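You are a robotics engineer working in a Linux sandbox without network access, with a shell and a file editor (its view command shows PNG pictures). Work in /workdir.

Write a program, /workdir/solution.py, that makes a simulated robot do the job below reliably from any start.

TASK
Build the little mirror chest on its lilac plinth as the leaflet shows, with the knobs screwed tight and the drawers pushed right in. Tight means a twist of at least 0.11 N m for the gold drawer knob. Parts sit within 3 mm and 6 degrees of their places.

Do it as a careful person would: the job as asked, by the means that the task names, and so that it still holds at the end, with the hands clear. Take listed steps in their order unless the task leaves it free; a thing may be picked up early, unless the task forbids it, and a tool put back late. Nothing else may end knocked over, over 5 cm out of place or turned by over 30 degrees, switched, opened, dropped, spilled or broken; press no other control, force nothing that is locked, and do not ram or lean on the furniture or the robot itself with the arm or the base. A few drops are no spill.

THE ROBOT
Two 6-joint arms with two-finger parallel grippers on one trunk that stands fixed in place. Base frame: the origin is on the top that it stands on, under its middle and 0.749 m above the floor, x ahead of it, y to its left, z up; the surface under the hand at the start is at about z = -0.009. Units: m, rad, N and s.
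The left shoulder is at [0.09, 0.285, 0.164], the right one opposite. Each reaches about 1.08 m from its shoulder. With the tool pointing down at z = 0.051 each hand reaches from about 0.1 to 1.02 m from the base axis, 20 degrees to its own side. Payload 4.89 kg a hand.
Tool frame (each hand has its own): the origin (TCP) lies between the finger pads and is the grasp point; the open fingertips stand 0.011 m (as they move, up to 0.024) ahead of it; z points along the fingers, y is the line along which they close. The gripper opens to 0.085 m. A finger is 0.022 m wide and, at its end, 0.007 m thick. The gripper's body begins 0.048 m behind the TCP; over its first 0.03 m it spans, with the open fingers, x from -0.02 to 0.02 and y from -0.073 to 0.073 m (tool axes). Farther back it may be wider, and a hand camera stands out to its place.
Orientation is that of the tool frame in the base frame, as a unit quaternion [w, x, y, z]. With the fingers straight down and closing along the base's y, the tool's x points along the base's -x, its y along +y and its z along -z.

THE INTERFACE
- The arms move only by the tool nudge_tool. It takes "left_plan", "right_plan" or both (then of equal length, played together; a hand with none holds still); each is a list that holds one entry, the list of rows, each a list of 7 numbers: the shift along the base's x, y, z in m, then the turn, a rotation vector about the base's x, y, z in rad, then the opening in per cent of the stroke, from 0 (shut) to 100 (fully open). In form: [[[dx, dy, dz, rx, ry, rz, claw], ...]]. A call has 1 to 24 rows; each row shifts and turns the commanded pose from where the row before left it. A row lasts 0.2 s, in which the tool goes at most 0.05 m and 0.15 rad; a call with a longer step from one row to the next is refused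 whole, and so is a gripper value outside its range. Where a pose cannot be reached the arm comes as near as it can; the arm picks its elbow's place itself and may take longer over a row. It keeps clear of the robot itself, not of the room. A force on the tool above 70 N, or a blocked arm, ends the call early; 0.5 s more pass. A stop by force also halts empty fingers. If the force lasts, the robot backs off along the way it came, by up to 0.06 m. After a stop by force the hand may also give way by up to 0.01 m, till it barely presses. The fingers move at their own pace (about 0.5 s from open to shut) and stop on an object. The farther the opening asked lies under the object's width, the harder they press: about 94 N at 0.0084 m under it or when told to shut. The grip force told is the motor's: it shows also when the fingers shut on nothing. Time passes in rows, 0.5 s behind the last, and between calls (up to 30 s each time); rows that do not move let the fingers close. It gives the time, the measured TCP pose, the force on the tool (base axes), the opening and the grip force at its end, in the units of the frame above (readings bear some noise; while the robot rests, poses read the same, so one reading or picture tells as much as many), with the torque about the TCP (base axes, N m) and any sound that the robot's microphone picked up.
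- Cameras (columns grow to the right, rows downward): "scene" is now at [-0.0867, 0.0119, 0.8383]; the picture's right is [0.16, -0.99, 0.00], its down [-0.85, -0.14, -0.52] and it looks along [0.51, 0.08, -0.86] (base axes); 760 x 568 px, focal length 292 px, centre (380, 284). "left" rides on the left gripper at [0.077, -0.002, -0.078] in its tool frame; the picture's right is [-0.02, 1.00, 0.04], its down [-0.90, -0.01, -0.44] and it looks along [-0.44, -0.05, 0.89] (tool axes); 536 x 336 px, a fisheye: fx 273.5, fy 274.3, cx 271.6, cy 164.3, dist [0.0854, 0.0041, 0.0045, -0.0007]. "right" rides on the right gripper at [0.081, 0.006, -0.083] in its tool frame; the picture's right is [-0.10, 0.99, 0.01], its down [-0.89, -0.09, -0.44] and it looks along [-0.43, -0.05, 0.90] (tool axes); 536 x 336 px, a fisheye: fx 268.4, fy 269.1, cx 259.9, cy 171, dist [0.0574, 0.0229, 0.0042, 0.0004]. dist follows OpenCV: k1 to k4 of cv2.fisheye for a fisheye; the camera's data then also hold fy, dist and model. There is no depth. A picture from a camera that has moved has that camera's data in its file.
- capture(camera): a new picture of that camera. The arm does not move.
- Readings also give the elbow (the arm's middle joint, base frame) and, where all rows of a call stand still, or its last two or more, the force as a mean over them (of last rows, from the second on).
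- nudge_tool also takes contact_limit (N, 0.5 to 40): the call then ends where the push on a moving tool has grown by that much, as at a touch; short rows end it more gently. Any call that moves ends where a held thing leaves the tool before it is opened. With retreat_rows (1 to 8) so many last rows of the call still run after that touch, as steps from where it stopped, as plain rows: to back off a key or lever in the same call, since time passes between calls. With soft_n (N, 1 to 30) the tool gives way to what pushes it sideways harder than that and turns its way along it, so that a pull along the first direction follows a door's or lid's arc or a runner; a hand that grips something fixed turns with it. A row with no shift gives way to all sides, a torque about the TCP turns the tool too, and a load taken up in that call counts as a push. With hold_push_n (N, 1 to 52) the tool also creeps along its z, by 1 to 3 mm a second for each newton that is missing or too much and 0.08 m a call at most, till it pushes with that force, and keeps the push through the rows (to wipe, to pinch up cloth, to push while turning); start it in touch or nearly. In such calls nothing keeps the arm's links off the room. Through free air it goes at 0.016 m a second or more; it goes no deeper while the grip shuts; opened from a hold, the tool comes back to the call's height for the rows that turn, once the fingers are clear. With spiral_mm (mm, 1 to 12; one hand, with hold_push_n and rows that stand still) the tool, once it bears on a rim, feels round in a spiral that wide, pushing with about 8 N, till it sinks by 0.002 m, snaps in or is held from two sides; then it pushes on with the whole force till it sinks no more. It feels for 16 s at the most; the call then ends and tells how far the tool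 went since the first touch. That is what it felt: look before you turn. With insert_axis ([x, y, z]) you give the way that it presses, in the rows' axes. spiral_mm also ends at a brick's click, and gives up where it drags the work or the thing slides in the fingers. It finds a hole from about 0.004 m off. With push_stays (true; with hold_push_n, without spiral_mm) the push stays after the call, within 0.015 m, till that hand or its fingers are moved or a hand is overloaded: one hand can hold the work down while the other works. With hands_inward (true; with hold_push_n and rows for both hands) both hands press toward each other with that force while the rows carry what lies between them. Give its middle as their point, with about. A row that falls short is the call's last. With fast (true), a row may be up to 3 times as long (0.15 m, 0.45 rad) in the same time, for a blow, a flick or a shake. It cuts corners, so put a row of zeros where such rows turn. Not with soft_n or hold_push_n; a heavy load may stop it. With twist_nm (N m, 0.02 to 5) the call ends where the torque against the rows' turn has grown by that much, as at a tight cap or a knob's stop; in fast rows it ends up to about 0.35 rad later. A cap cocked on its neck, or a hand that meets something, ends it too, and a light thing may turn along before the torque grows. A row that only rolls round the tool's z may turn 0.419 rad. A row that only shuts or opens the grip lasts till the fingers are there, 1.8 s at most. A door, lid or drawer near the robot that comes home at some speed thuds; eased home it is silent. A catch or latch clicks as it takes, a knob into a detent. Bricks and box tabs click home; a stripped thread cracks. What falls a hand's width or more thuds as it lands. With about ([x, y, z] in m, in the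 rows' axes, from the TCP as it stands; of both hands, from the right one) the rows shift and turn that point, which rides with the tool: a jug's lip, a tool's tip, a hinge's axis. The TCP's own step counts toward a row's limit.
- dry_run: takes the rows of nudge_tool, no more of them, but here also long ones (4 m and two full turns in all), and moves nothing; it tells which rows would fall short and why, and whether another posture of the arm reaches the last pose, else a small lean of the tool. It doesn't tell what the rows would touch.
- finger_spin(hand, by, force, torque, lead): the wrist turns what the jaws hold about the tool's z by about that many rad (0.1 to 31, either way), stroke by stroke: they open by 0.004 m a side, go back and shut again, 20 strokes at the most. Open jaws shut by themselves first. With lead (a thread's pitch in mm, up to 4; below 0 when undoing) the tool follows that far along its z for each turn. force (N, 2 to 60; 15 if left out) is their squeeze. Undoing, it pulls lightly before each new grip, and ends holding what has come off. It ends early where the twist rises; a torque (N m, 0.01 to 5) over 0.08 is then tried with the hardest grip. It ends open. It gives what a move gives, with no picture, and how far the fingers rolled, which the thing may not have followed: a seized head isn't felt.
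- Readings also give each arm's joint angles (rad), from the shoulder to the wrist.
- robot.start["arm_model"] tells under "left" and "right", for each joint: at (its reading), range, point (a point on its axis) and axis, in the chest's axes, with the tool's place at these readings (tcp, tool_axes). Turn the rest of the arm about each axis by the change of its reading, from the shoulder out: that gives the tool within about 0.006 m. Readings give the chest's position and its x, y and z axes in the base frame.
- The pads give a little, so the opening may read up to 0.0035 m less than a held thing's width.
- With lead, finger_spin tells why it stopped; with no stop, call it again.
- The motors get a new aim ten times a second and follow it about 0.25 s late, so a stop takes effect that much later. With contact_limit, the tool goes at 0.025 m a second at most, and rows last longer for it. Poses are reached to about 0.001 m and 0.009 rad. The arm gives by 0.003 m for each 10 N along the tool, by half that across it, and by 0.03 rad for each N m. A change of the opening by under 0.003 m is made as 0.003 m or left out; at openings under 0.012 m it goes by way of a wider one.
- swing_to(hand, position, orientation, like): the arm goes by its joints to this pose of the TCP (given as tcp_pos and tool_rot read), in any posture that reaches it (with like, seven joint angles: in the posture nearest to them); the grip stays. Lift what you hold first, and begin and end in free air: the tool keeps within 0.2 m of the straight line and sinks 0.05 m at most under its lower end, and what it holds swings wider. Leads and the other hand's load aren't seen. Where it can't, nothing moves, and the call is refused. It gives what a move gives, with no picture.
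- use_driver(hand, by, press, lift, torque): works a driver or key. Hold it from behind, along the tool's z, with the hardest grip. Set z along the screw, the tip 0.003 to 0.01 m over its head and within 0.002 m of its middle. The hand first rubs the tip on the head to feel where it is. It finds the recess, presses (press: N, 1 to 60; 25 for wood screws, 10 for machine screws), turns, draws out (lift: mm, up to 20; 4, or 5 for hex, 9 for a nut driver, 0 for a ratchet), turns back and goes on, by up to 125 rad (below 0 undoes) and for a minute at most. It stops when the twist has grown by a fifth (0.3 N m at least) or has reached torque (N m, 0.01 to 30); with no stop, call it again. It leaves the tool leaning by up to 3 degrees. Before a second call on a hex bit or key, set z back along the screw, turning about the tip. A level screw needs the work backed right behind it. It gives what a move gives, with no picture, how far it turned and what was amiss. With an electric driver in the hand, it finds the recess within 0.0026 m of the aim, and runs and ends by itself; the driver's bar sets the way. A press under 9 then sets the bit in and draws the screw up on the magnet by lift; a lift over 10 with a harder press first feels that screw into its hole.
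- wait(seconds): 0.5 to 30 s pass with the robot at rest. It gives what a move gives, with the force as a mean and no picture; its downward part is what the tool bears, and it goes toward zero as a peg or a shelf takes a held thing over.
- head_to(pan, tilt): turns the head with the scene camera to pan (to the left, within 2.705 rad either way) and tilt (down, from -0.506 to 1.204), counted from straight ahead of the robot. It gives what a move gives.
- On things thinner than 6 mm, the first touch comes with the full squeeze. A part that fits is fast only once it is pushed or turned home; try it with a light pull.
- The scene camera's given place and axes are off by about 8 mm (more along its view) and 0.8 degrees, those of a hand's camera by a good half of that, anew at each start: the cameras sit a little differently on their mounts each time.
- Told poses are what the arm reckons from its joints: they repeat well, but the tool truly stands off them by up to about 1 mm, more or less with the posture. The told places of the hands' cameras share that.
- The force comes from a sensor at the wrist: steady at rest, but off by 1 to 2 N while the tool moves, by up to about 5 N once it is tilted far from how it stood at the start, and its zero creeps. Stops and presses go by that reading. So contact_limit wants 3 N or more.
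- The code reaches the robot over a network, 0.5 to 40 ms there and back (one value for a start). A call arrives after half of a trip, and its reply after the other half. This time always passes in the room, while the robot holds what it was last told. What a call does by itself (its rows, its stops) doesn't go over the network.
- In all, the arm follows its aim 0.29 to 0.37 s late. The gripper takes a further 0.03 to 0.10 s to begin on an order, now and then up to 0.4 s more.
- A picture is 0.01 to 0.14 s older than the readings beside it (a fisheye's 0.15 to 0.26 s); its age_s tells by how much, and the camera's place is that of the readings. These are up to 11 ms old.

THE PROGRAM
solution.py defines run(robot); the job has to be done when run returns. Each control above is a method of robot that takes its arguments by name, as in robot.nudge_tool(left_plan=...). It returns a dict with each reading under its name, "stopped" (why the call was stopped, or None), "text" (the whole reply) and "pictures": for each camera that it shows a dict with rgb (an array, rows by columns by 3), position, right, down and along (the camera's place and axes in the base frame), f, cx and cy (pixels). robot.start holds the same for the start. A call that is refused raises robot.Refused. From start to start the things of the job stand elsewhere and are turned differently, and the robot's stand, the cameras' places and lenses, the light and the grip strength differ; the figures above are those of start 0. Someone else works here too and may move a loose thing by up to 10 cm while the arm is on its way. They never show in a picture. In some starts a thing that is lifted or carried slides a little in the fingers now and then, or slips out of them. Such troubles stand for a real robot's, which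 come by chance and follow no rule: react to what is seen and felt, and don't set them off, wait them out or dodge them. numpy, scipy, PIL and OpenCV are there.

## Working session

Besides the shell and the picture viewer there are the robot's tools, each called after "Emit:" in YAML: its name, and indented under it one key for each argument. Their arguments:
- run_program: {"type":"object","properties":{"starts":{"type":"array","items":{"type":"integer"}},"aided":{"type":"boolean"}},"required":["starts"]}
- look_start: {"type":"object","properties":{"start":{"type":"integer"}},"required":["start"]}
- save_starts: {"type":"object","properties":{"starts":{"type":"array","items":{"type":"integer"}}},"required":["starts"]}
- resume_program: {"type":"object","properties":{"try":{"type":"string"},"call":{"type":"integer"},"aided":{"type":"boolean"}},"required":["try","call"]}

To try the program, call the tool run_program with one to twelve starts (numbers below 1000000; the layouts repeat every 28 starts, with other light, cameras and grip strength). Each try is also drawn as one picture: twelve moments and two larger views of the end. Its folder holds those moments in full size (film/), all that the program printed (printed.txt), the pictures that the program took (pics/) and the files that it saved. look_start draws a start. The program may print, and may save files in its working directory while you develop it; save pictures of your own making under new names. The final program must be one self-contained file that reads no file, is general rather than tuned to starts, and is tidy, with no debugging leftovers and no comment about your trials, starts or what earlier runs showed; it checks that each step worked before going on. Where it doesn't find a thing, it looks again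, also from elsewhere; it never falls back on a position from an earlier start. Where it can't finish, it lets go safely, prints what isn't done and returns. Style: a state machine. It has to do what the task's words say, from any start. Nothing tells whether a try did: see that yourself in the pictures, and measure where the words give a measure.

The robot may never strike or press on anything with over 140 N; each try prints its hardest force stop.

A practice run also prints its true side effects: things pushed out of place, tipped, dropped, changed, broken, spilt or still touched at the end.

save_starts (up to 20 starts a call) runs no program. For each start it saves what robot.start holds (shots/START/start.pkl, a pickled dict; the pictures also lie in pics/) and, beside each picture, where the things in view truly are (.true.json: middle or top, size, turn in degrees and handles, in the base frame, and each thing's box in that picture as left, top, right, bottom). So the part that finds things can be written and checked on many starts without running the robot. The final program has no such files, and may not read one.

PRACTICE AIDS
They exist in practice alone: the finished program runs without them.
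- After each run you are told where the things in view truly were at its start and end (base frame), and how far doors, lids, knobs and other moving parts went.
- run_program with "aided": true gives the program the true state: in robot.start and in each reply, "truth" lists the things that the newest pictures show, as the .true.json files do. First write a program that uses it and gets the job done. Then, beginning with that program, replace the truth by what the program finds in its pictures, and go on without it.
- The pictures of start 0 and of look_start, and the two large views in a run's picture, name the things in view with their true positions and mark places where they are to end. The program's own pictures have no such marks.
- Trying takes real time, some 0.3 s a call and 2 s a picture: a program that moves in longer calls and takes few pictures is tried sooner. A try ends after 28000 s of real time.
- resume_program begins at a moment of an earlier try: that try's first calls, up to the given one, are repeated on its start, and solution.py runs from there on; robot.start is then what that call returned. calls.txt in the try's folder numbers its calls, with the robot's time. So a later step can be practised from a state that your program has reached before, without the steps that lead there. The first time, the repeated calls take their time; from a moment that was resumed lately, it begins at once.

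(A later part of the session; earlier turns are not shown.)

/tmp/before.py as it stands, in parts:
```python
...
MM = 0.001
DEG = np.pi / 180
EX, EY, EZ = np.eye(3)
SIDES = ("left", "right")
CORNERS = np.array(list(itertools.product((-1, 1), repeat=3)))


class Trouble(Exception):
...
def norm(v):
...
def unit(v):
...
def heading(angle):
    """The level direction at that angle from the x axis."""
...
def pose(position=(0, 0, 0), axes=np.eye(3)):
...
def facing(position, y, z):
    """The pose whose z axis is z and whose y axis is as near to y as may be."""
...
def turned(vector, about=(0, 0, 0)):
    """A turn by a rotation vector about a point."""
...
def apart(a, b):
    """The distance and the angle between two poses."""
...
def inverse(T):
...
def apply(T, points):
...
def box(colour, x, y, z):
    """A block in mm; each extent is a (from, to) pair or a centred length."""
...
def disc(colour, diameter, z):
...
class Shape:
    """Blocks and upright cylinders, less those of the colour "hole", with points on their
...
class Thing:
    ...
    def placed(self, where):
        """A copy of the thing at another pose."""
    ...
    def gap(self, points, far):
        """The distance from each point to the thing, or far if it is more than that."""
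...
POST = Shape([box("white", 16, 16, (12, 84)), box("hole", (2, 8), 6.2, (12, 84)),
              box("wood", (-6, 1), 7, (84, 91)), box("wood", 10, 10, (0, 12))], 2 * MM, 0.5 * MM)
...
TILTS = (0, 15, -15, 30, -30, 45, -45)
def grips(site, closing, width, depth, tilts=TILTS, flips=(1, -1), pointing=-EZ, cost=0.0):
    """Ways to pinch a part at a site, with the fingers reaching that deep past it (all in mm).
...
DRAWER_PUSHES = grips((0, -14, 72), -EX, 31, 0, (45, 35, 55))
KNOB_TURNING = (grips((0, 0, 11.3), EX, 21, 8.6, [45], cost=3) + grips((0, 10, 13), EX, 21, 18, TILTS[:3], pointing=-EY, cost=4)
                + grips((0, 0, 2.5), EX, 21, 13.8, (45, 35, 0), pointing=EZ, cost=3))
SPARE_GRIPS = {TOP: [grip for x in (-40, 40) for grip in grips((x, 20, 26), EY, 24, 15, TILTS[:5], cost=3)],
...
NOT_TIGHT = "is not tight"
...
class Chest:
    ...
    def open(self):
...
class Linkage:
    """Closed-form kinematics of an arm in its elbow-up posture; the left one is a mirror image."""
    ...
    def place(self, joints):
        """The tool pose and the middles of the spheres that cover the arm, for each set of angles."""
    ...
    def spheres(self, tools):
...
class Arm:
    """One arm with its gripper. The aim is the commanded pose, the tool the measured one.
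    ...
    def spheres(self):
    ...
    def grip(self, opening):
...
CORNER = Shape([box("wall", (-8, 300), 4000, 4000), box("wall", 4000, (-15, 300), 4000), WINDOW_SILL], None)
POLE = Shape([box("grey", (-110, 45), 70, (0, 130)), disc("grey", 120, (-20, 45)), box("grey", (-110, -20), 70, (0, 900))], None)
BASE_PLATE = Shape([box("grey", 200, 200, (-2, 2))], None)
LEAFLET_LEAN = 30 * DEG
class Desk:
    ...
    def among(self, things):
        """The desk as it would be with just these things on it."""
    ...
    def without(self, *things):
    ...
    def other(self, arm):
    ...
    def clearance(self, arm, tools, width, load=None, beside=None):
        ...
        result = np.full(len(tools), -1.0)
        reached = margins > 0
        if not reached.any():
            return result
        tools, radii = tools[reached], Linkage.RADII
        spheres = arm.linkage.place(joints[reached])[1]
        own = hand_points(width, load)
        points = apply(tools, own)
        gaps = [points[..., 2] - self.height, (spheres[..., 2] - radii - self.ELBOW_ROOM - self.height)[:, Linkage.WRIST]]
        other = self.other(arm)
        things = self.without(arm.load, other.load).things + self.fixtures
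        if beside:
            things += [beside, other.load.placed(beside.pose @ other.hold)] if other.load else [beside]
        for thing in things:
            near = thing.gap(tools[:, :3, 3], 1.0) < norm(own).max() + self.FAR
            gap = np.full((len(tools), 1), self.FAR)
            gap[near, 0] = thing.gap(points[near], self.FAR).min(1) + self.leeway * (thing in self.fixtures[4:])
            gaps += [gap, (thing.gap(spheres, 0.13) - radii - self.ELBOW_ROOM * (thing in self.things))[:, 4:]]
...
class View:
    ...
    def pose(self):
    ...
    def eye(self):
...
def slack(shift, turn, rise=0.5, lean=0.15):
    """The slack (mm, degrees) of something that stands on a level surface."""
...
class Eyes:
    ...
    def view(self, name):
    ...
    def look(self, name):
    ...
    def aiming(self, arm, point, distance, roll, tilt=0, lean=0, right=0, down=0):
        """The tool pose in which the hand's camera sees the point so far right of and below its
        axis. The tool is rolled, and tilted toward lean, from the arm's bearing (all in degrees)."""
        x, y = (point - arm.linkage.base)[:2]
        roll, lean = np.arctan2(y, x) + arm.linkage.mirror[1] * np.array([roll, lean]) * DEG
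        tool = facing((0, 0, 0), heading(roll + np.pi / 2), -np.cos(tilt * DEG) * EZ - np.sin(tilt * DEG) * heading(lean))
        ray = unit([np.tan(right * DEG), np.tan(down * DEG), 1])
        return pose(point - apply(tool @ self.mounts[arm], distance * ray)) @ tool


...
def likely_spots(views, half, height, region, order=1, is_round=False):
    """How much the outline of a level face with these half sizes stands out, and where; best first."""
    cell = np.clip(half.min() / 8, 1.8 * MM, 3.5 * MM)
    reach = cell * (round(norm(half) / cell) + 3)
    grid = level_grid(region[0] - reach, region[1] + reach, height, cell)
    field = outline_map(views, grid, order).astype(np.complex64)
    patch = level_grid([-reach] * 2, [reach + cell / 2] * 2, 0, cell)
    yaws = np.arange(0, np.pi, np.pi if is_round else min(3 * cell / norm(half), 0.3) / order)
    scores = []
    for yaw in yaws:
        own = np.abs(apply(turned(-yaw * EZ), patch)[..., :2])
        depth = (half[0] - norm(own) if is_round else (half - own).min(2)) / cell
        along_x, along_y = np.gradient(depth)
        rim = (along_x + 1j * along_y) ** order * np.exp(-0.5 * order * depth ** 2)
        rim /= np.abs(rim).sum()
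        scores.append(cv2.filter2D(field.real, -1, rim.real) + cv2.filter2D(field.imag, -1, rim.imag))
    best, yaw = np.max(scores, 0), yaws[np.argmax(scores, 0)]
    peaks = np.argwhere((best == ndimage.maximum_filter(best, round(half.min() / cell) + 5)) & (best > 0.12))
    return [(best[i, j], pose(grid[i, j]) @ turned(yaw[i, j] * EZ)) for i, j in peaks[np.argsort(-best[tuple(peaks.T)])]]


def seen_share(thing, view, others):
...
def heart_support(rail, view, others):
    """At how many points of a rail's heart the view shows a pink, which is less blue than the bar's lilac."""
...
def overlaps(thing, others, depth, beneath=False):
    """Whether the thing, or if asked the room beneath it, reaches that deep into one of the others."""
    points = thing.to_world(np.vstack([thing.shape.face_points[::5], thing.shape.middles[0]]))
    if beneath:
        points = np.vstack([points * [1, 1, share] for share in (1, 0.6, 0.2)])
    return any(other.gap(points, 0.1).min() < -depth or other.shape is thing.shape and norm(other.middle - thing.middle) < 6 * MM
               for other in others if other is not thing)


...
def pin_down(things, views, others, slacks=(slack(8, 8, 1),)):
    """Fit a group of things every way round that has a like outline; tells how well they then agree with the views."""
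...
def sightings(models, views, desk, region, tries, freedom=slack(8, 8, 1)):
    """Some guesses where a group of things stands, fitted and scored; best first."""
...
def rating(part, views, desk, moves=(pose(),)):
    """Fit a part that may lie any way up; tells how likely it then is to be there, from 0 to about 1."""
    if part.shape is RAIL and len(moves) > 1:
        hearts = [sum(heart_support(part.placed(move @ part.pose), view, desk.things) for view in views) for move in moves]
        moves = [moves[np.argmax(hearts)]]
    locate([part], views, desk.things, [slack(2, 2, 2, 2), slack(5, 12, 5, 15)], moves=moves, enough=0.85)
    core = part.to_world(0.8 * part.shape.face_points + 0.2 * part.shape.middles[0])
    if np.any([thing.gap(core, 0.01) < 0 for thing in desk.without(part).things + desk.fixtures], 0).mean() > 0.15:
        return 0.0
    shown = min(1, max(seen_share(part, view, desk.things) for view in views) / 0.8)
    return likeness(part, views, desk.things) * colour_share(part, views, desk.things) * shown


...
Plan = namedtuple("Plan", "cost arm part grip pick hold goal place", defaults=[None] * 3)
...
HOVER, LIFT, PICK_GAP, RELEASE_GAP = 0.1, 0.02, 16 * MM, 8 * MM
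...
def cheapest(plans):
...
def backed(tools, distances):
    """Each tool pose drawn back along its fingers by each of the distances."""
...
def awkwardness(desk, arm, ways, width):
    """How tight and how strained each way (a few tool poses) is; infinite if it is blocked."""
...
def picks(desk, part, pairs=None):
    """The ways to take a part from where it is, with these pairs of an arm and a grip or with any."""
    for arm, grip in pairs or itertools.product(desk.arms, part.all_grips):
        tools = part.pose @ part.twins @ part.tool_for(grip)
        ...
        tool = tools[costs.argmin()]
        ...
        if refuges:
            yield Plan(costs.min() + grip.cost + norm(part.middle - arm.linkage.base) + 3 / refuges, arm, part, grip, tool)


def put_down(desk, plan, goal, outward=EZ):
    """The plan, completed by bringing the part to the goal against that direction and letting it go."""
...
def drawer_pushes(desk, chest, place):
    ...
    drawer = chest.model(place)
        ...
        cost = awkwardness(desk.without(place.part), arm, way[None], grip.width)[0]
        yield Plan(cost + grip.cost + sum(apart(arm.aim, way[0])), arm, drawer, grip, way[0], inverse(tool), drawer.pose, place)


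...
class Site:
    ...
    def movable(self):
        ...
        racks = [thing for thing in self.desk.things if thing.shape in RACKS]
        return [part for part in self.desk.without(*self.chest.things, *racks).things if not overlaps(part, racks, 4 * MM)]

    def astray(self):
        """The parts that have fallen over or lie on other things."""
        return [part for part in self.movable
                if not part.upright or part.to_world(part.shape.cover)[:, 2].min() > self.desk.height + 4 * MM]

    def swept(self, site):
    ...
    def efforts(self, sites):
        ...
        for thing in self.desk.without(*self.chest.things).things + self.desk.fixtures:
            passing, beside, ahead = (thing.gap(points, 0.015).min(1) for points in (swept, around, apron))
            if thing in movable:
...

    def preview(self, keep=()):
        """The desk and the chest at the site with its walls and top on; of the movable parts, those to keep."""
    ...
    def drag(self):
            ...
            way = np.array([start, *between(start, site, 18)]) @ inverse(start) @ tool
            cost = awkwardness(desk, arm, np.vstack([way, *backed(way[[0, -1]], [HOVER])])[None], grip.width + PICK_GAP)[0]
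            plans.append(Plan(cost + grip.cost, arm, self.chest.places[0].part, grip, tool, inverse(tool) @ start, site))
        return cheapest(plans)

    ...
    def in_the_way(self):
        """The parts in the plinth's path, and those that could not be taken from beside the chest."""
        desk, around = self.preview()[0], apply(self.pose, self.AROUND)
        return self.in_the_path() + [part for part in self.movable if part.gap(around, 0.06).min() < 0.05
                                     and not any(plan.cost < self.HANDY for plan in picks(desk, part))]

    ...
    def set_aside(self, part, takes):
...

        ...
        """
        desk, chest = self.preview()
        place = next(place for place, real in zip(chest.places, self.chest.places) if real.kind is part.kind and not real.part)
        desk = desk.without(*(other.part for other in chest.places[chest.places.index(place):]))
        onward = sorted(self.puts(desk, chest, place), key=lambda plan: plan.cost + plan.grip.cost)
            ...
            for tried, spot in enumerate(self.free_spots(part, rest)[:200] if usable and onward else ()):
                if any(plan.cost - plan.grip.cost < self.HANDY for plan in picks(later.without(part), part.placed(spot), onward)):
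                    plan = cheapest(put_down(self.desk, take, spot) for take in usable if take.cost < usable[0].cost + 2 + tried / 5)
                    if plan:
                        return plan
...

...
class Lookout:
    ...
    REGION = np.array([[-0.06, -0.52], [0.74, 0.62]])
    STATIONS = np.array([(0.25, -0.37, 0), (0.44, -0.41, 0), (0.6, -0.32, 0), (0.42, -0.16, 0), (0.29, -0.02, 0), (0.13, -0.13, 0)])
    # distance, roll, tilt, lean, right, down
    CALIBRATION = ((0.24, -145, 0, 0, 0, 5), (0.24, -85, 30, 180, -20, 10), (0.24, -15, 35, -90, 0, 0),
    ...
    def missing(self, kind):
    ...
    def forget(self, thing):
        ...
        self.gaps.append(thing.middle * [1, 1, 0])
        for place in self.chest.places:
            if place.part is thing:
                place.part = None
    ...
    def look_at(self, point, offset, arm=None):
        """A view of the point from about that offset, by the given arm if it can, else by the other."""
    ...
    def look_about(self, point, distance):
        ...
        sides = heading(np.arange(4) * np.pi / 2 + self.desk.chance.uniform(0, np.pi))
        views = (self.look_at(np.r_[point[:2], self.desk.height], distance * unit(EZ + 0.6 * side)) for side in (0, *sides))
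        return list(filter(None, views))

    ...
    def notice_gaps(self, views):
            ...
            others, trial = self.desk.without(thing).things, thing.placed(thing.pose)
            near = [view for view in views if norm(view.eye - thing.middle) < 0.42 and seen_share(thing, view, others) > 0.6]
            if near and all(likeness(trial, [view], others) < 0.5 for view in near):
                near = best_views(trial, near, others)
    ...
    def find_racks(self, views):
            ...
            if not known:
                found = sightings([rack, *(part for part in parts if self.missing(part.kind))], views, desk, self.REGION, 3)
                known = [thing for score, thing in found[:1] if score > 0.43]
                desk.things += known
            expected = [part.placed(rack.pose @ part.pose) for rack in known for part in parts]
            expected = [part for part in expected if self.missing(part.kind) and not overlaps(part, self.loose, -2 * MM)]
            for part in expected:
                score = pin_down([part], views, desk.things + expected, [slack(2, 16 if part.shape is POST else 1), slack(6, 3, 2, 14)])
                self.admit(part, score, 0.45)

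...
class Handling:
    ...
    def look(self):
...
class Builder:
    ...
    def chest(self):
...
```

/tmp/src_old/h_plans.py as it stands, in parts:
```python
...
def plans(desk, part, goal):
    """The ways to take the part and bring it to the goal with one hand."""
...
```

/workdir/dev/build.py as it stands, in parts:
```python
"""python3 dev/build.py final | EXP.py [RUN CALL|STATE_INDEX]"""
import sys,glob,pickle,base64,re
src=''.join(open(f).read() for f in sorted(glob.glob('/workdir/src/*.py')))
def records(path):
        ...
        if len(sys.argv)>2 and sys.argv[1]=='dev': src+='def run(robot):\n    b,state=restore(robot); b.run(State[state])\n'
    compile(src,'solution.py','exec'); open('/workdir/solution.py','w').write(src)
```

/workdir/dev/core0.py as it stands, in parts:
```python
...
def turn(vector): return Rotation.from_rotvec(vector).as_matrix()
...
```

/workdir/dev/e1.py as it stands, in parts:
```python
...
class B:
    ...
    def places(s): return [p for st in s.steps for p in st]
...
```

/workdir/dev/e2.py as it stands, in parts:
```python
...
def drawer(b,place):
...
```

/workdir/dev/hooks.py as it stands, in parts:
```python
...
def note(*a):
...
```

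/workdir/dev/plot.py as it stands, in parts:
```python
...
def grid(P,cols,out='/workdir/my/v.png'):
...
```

```bash
cd /workdir; cat > /tmp/w.py <<'E'
import glob,ast,os
N={
('c',75):'''KNOB_TURNING = (grips((0, 0, 11.3), EX, 21, 8.6, [45], cost=3)
                + grips((0, 10, 13), EX, 21, 18, TILTS[:3], pointing=-EY, cost=4)''',
('c',101):'''            if ((np.abs(turn[:3, :3] @ half) < 1.35 * half).all()
                    and all(apart(turn, other @ self.twins)[1].min() > 0.1 for other in turns)):''',
('e',7):'''POLE = Shape([box("grey", (-110, 45), 70, (0, 130)), disc("grey", 120, (-20, 45)),
              box("grey", (-110, -20), 70, (0, 900))], None)''',
('e',63):'''        gaps = [points[..., 2] - self.height,
                (spheres[..., 2] - radii - self.ELBOW_ROOM - self.height)[:, Linkage.WRIST]]''',
('f',293):'''        tool = facing((0, 0, 0), heading(roll + np.pi / 2),
                      -np.cos(tilt * DEG) * EZ - np.sin(tilt * DEG) * heading(lean))''',
('g',106):'''    return [(best[i, j], pose(grid[i, j]) @ turned(yaw[i, j] * EZ))
            for i, j in peaks[np.argsort(-best[tuple(peaks.T)])]]''',
('g',167):'''    return any(other.gap(points, 0.1).min() < -depth
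               or other.shape is thing.shape and norm(other.middle - thing.middle) < 6 * MM''',
('g',236):'''        agreement = (strength * (np.eye(3, dtype=np.float32) - rays * rays.swapaxes(-1, -2))
                     - 2 * slopes.swapaxes(-1, -2) @ slopes)''',
('g',298):'''        hearts = [sum(heart_support(part.placed(move @ part.pose), view, desk.things) for view in views)
                  for move in moves]''',
('h',43):'''            yield Plan(costs.min() + grip.cost + norm(part.middle - arm.linkage.base) + 3 / refuges,
                       arm, part, grip, tool)''',
('h',110):'''        yield Plan(cost + grip.cost + sum(apart(arm.aim, way[0])),
                   arm, drawer, grip, way[0], inverse(tool), drawer.pose, place)''',
('h',148):'''        return [part for part in self.desk.without(*self.chest.things, *racks).things
                if not overlaps(part, racks, 4 * MM)]''',
('h',163):'''        swept = np.array([self.swept(site) for site in sites])
        around, apron = apply(sites, self.AROUND), apply(sites, self.APRON)''',
('h',177):'''        others = self.desk.without(*self.chest.things, *self.movable).things
        return self.desk.among(others + chest.things + list(keep)), chest''',
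('h',201):'''            cost = awkwardness(desk, arm, np.vstack([way, *backed(way[[0, -1]], [HOVER])])[None],
                               grip.width + PICK_GAP)[0]''',
('h',202):'''            plans.append(Plan(cost + grip.cost, arm, self.chest.places[0].part, grip,
                              tool, inverse(tool) @ start, site))''',
('h',212):'''        return [part for part in self.movable
                if not self.reached and part.gap(self.swept(self.pose), 0.02).min() < 0.015]''',
('h',247):'''        place = next(place for place, real in zip(chest.places, self.chest.places)
                     if real.kind is part.kind and not real.part)''',
('h',260):'''                if any(plan.cost - plan.grip.cost < self.HANDY
                       for plan in picks(later.without(part), part.placed(spot), onward)):''',
('h',261):'''                    plan = cheapest(put_down(self.desk, take, spot)
                                    for take in usable if take.cost < usable[0].cost + 2 + tried / 5)''',
('i',9):'''    STATIONS = np.array([(0.25, -0.37, 0), (0.44, -0.41, 0), (0.6, -0.32, 0),
                         (0.42, -0.16, 0), (0.29, -0.02, 0), (0.13, -0.13, 0)])''',
('i',91):'''        views = (self.look_at(np.r_[point[:2], self.desk.height], distance * unit(EZ + 0.6 * side))
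                 for side in (0, *sides))''',
('i',196):'''            near = [view for view in views
                    if norm(view.eye - thing.middle) < 0.42 and seen_share(thing, view, others) > 0.6]''',
('i',210):'''                found = sightings([rack, *(part for part in parts if self.missing(part.kind))],
                                  views, desk, self.REGION, 3)''',
('i',215):'''            expected = [part for part in expected
                        if self.missing(part.kind) and not overlaps(part, self.loose, -2 * MM)]''',
('i',217):'''                score = pin_down([part], views, desk.things + expected,
                                 [slack(2, 16 if part.shape is POST else 1), slack(6, 3, 2, 14)])''',
('i',231):'''        """Add a sighted part to the known things; unless it is plain in the first search, after a closer look."""''',
('j',56):'''        """Raise the part a little. A post that stands askew may bind in its rack, so it is first turned squarer."""''',
('j',202):'''            turns = (np.round(exact / Arm.RESOLUTION[3:]) + NEIGHBOURS) * Arm.RESOLUTION[3:]''',
('k',93):'''                 for place in self.chest.places
                 if place.part and place.fault == NOT_TIGHT and place.tries < self.MOST_TRIES)''',
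}
for f in sorted(glob.glob('src/*.py')):
    L=open(f).read().split('\n')
    for (k,n),t in N.items():
        if f[4]==k: assert len(L[n-1])>120; L[n-1]=t
    s='\n'.join(L).replace('CORNERS = np.array(list(itertools.product((-1, 1), repeat=3)))\n','CORNERS = np.array(list(itertools.product((-1, 1), repeat=3)))\nNEIGHBOURS = np.array(list(itertools.product((-1, 0, 1), repeat=3)))\n')
    s=s.replace('''        around, apron = apply(sites, self.AROUND), apply(sites, self.APRON)''','''        border, apron = apply(sites, self.AROUND), apply(sites, self.APRON)''').replace('for points in (swept, around, apron))','for points in (swept, border, apron))').replace('desk, around = self.preview()[0]','desk, border = self.preview()[0]').replace('part.gap(around, 0.06)','part.gap(border, 0.06)')
    open(f,'w').write(s)
os.system('python3 dev/build.py final')
import difflib
a,b=(ast.unparse(ast.parse(open(p).read())).splitlines() for p in('/tmp/before.py','solution.py'))
print('\n'.join(l[:170] for l in difflib.unified_diff(a,b,n=0,lineterm='') if l[0]=='+'))
E
python3 /tmp/w.py; awk 'length>120' solution.py | wc -l; sed -n 264,322p src/g_search.py; rm -rf /tmp/src_run044; cp -r src /tmp/src_run044; cp solution.py /tmp/final_044.py
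```

```text
+++ 
+NEIGHBOURS = np.array(list(itertools.product((-1, 0, 1), repeat=3)))
+        swept = np.array([self.swept(site) for site in sites])
+        border, apron = (apply(sites, self.AROUND), apply(sites, self.APRON))
+            passing, beside, ahead = (thing.gap(points, 0.015).min(1) for points in (swept, border, apron))
+        others = self.desk.without(*self.chest.things, *self.movable).things
+        return (self.desk.among(others + chest.things + list(keep)), chest)
+        desk, border = (self.preview()[0], apply(self.pose, self.AROUND))
+        return self.in_the_path() + [part for part in self.movable if part.gap(border, 0.06).min() < 0.05 and (not any((plan.cost < self.HANDY for plan in picks(desk, pa
+        """Add a sighted part to the known things; unless it is plain in the first search, after a closer look."""
+        """Raise the part a little. A post that stands askew may bind in its rack, so it is first turned squarer."""
+            turns = (np.round(exact / Arm.RESOLUTION[3:]) + NEIGHBOURS) * Arm.RESOLUTION[3:]
0
        poses = poses[np.argsort(-self.scores(poses, points[few[:40]], ways[few[:40]]))]
        for kept, step in ((400, 3), (200, 2), (100, 0), (100, 2), (100, 1), (100, 0), (100, 1), (100, 0.6)):
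            steps = chance.normal(size=(24, 6)) * step * MM / np.repeat([1.5, shape.radius], 3)
            trials = poses[:kept, None] @ np.array([pose(), *(moved(steps) if step else QUARTER_TURNS)])
            scores = self.scores(trials.reshape(-1, 4, 4), points[few], ways[few]).reshape(kept, -1)
            poses = trials[np.arange(kept), scores.argmax(1)][np.argsort(-scores.max(1))]
        found = []
        for where in poses @ inverse(centre):
            if all(np.dot((200, 5), apart(where, other.pose @ model.twins)).min() > 1.5 for other in found):
                found.append(model.placed(where))
        self.blank(found[0], 6 * MM)
        return found[:count]


def tumbled_guesses(model, views, desk, region):
    """Copies of a part, any way up, where the views of a small region suggest one."""
    if model.shape is not KNOB and np.ptp(region, axis=0).max() < 0.4:
        field = EdgeField(model, views, desk, region)
        for _ in range(4):
            yield from field.guesses(4)


def resting_guesses(model, views, desk, region):
    """Copies of a part that lie on one of their faces, on the desk or on top of other things."""
    ranked = sorted(((score * colour_share(part, views, desk.things), part)
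                     for rest in model.rests for rise in (0, 8, 16, 28, 42, 58, 72)
                     for score, (part,) in itertools.islice(
                         guesses([model.placed(pose(EZ * rise * MM) @ rest)], views, desk, region, 2), 5)
                     if rise == 0 or overlaps(part, desk.things, -8 * MM)), key=lambda pair: -pair[0])
    for _, part in ranked[:14]:
        pin_down([part], views, desk.things, [slack(6, 8, 6, 14)])
        yield part


def rating(part, views, desk, moves=(pose(),)):
    """Fit a part that may lie any way up; tells how likely it then is to be there, from 0 to about 1."""
    if part.shape is RAIL and len(moves) > 1:
        hearts = [sum(heart_support(part.placed(move @ part.pose), view, desk.things) for view in views)
                  for move in moves]
        note("  hearts", np.array(hearts))  #!
        moves = [moves[np.argmax(hearts)]]
    locate([part], views, desk.things, [slack(2, 2, 2, 2), slack(5, 12, 5, 15)], moves=moves, enough=0.85)
    core = part.to_world(0.8 * part.shape.face_points + 0.2 * part.shape.middles[0])
    if np.any([thing.gap(core, 0.01) < 0 for thing in desk.without(part).things + desk.fixtures], 0).mean() > 0.15:
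        return 0.0
    shown = min(1, max(seen_share(part, view, desk.things) for view in views) / 0.8)
    return likeness(part, views, desk.things) * colour_share(part, views, desk.things) * shown


def fallen_sightings(model, views, desk, region):
    """Some guesses where a part has fallen, fitted and rated; best first."""
    found = []
    for part in itertools.chain(*(source(model, views, desk, region) for source in (tumbled_guesses, resting_guesses))):
        found.append((rating(part, views, desk), part))
        if found[-1][0] > 0.72:
            break
    return sorted(found, key=lambda pair: -pair[0])
```

```bash
cd /workdir; cmp solution.py /tmp/final_044.py && echo same; grep -c "note(\|checkpoint\|pickle" solution.py; ls runs | grep -v fake | tail -3
```

```text
same
0
041_start78
042_start53
043_start64
```

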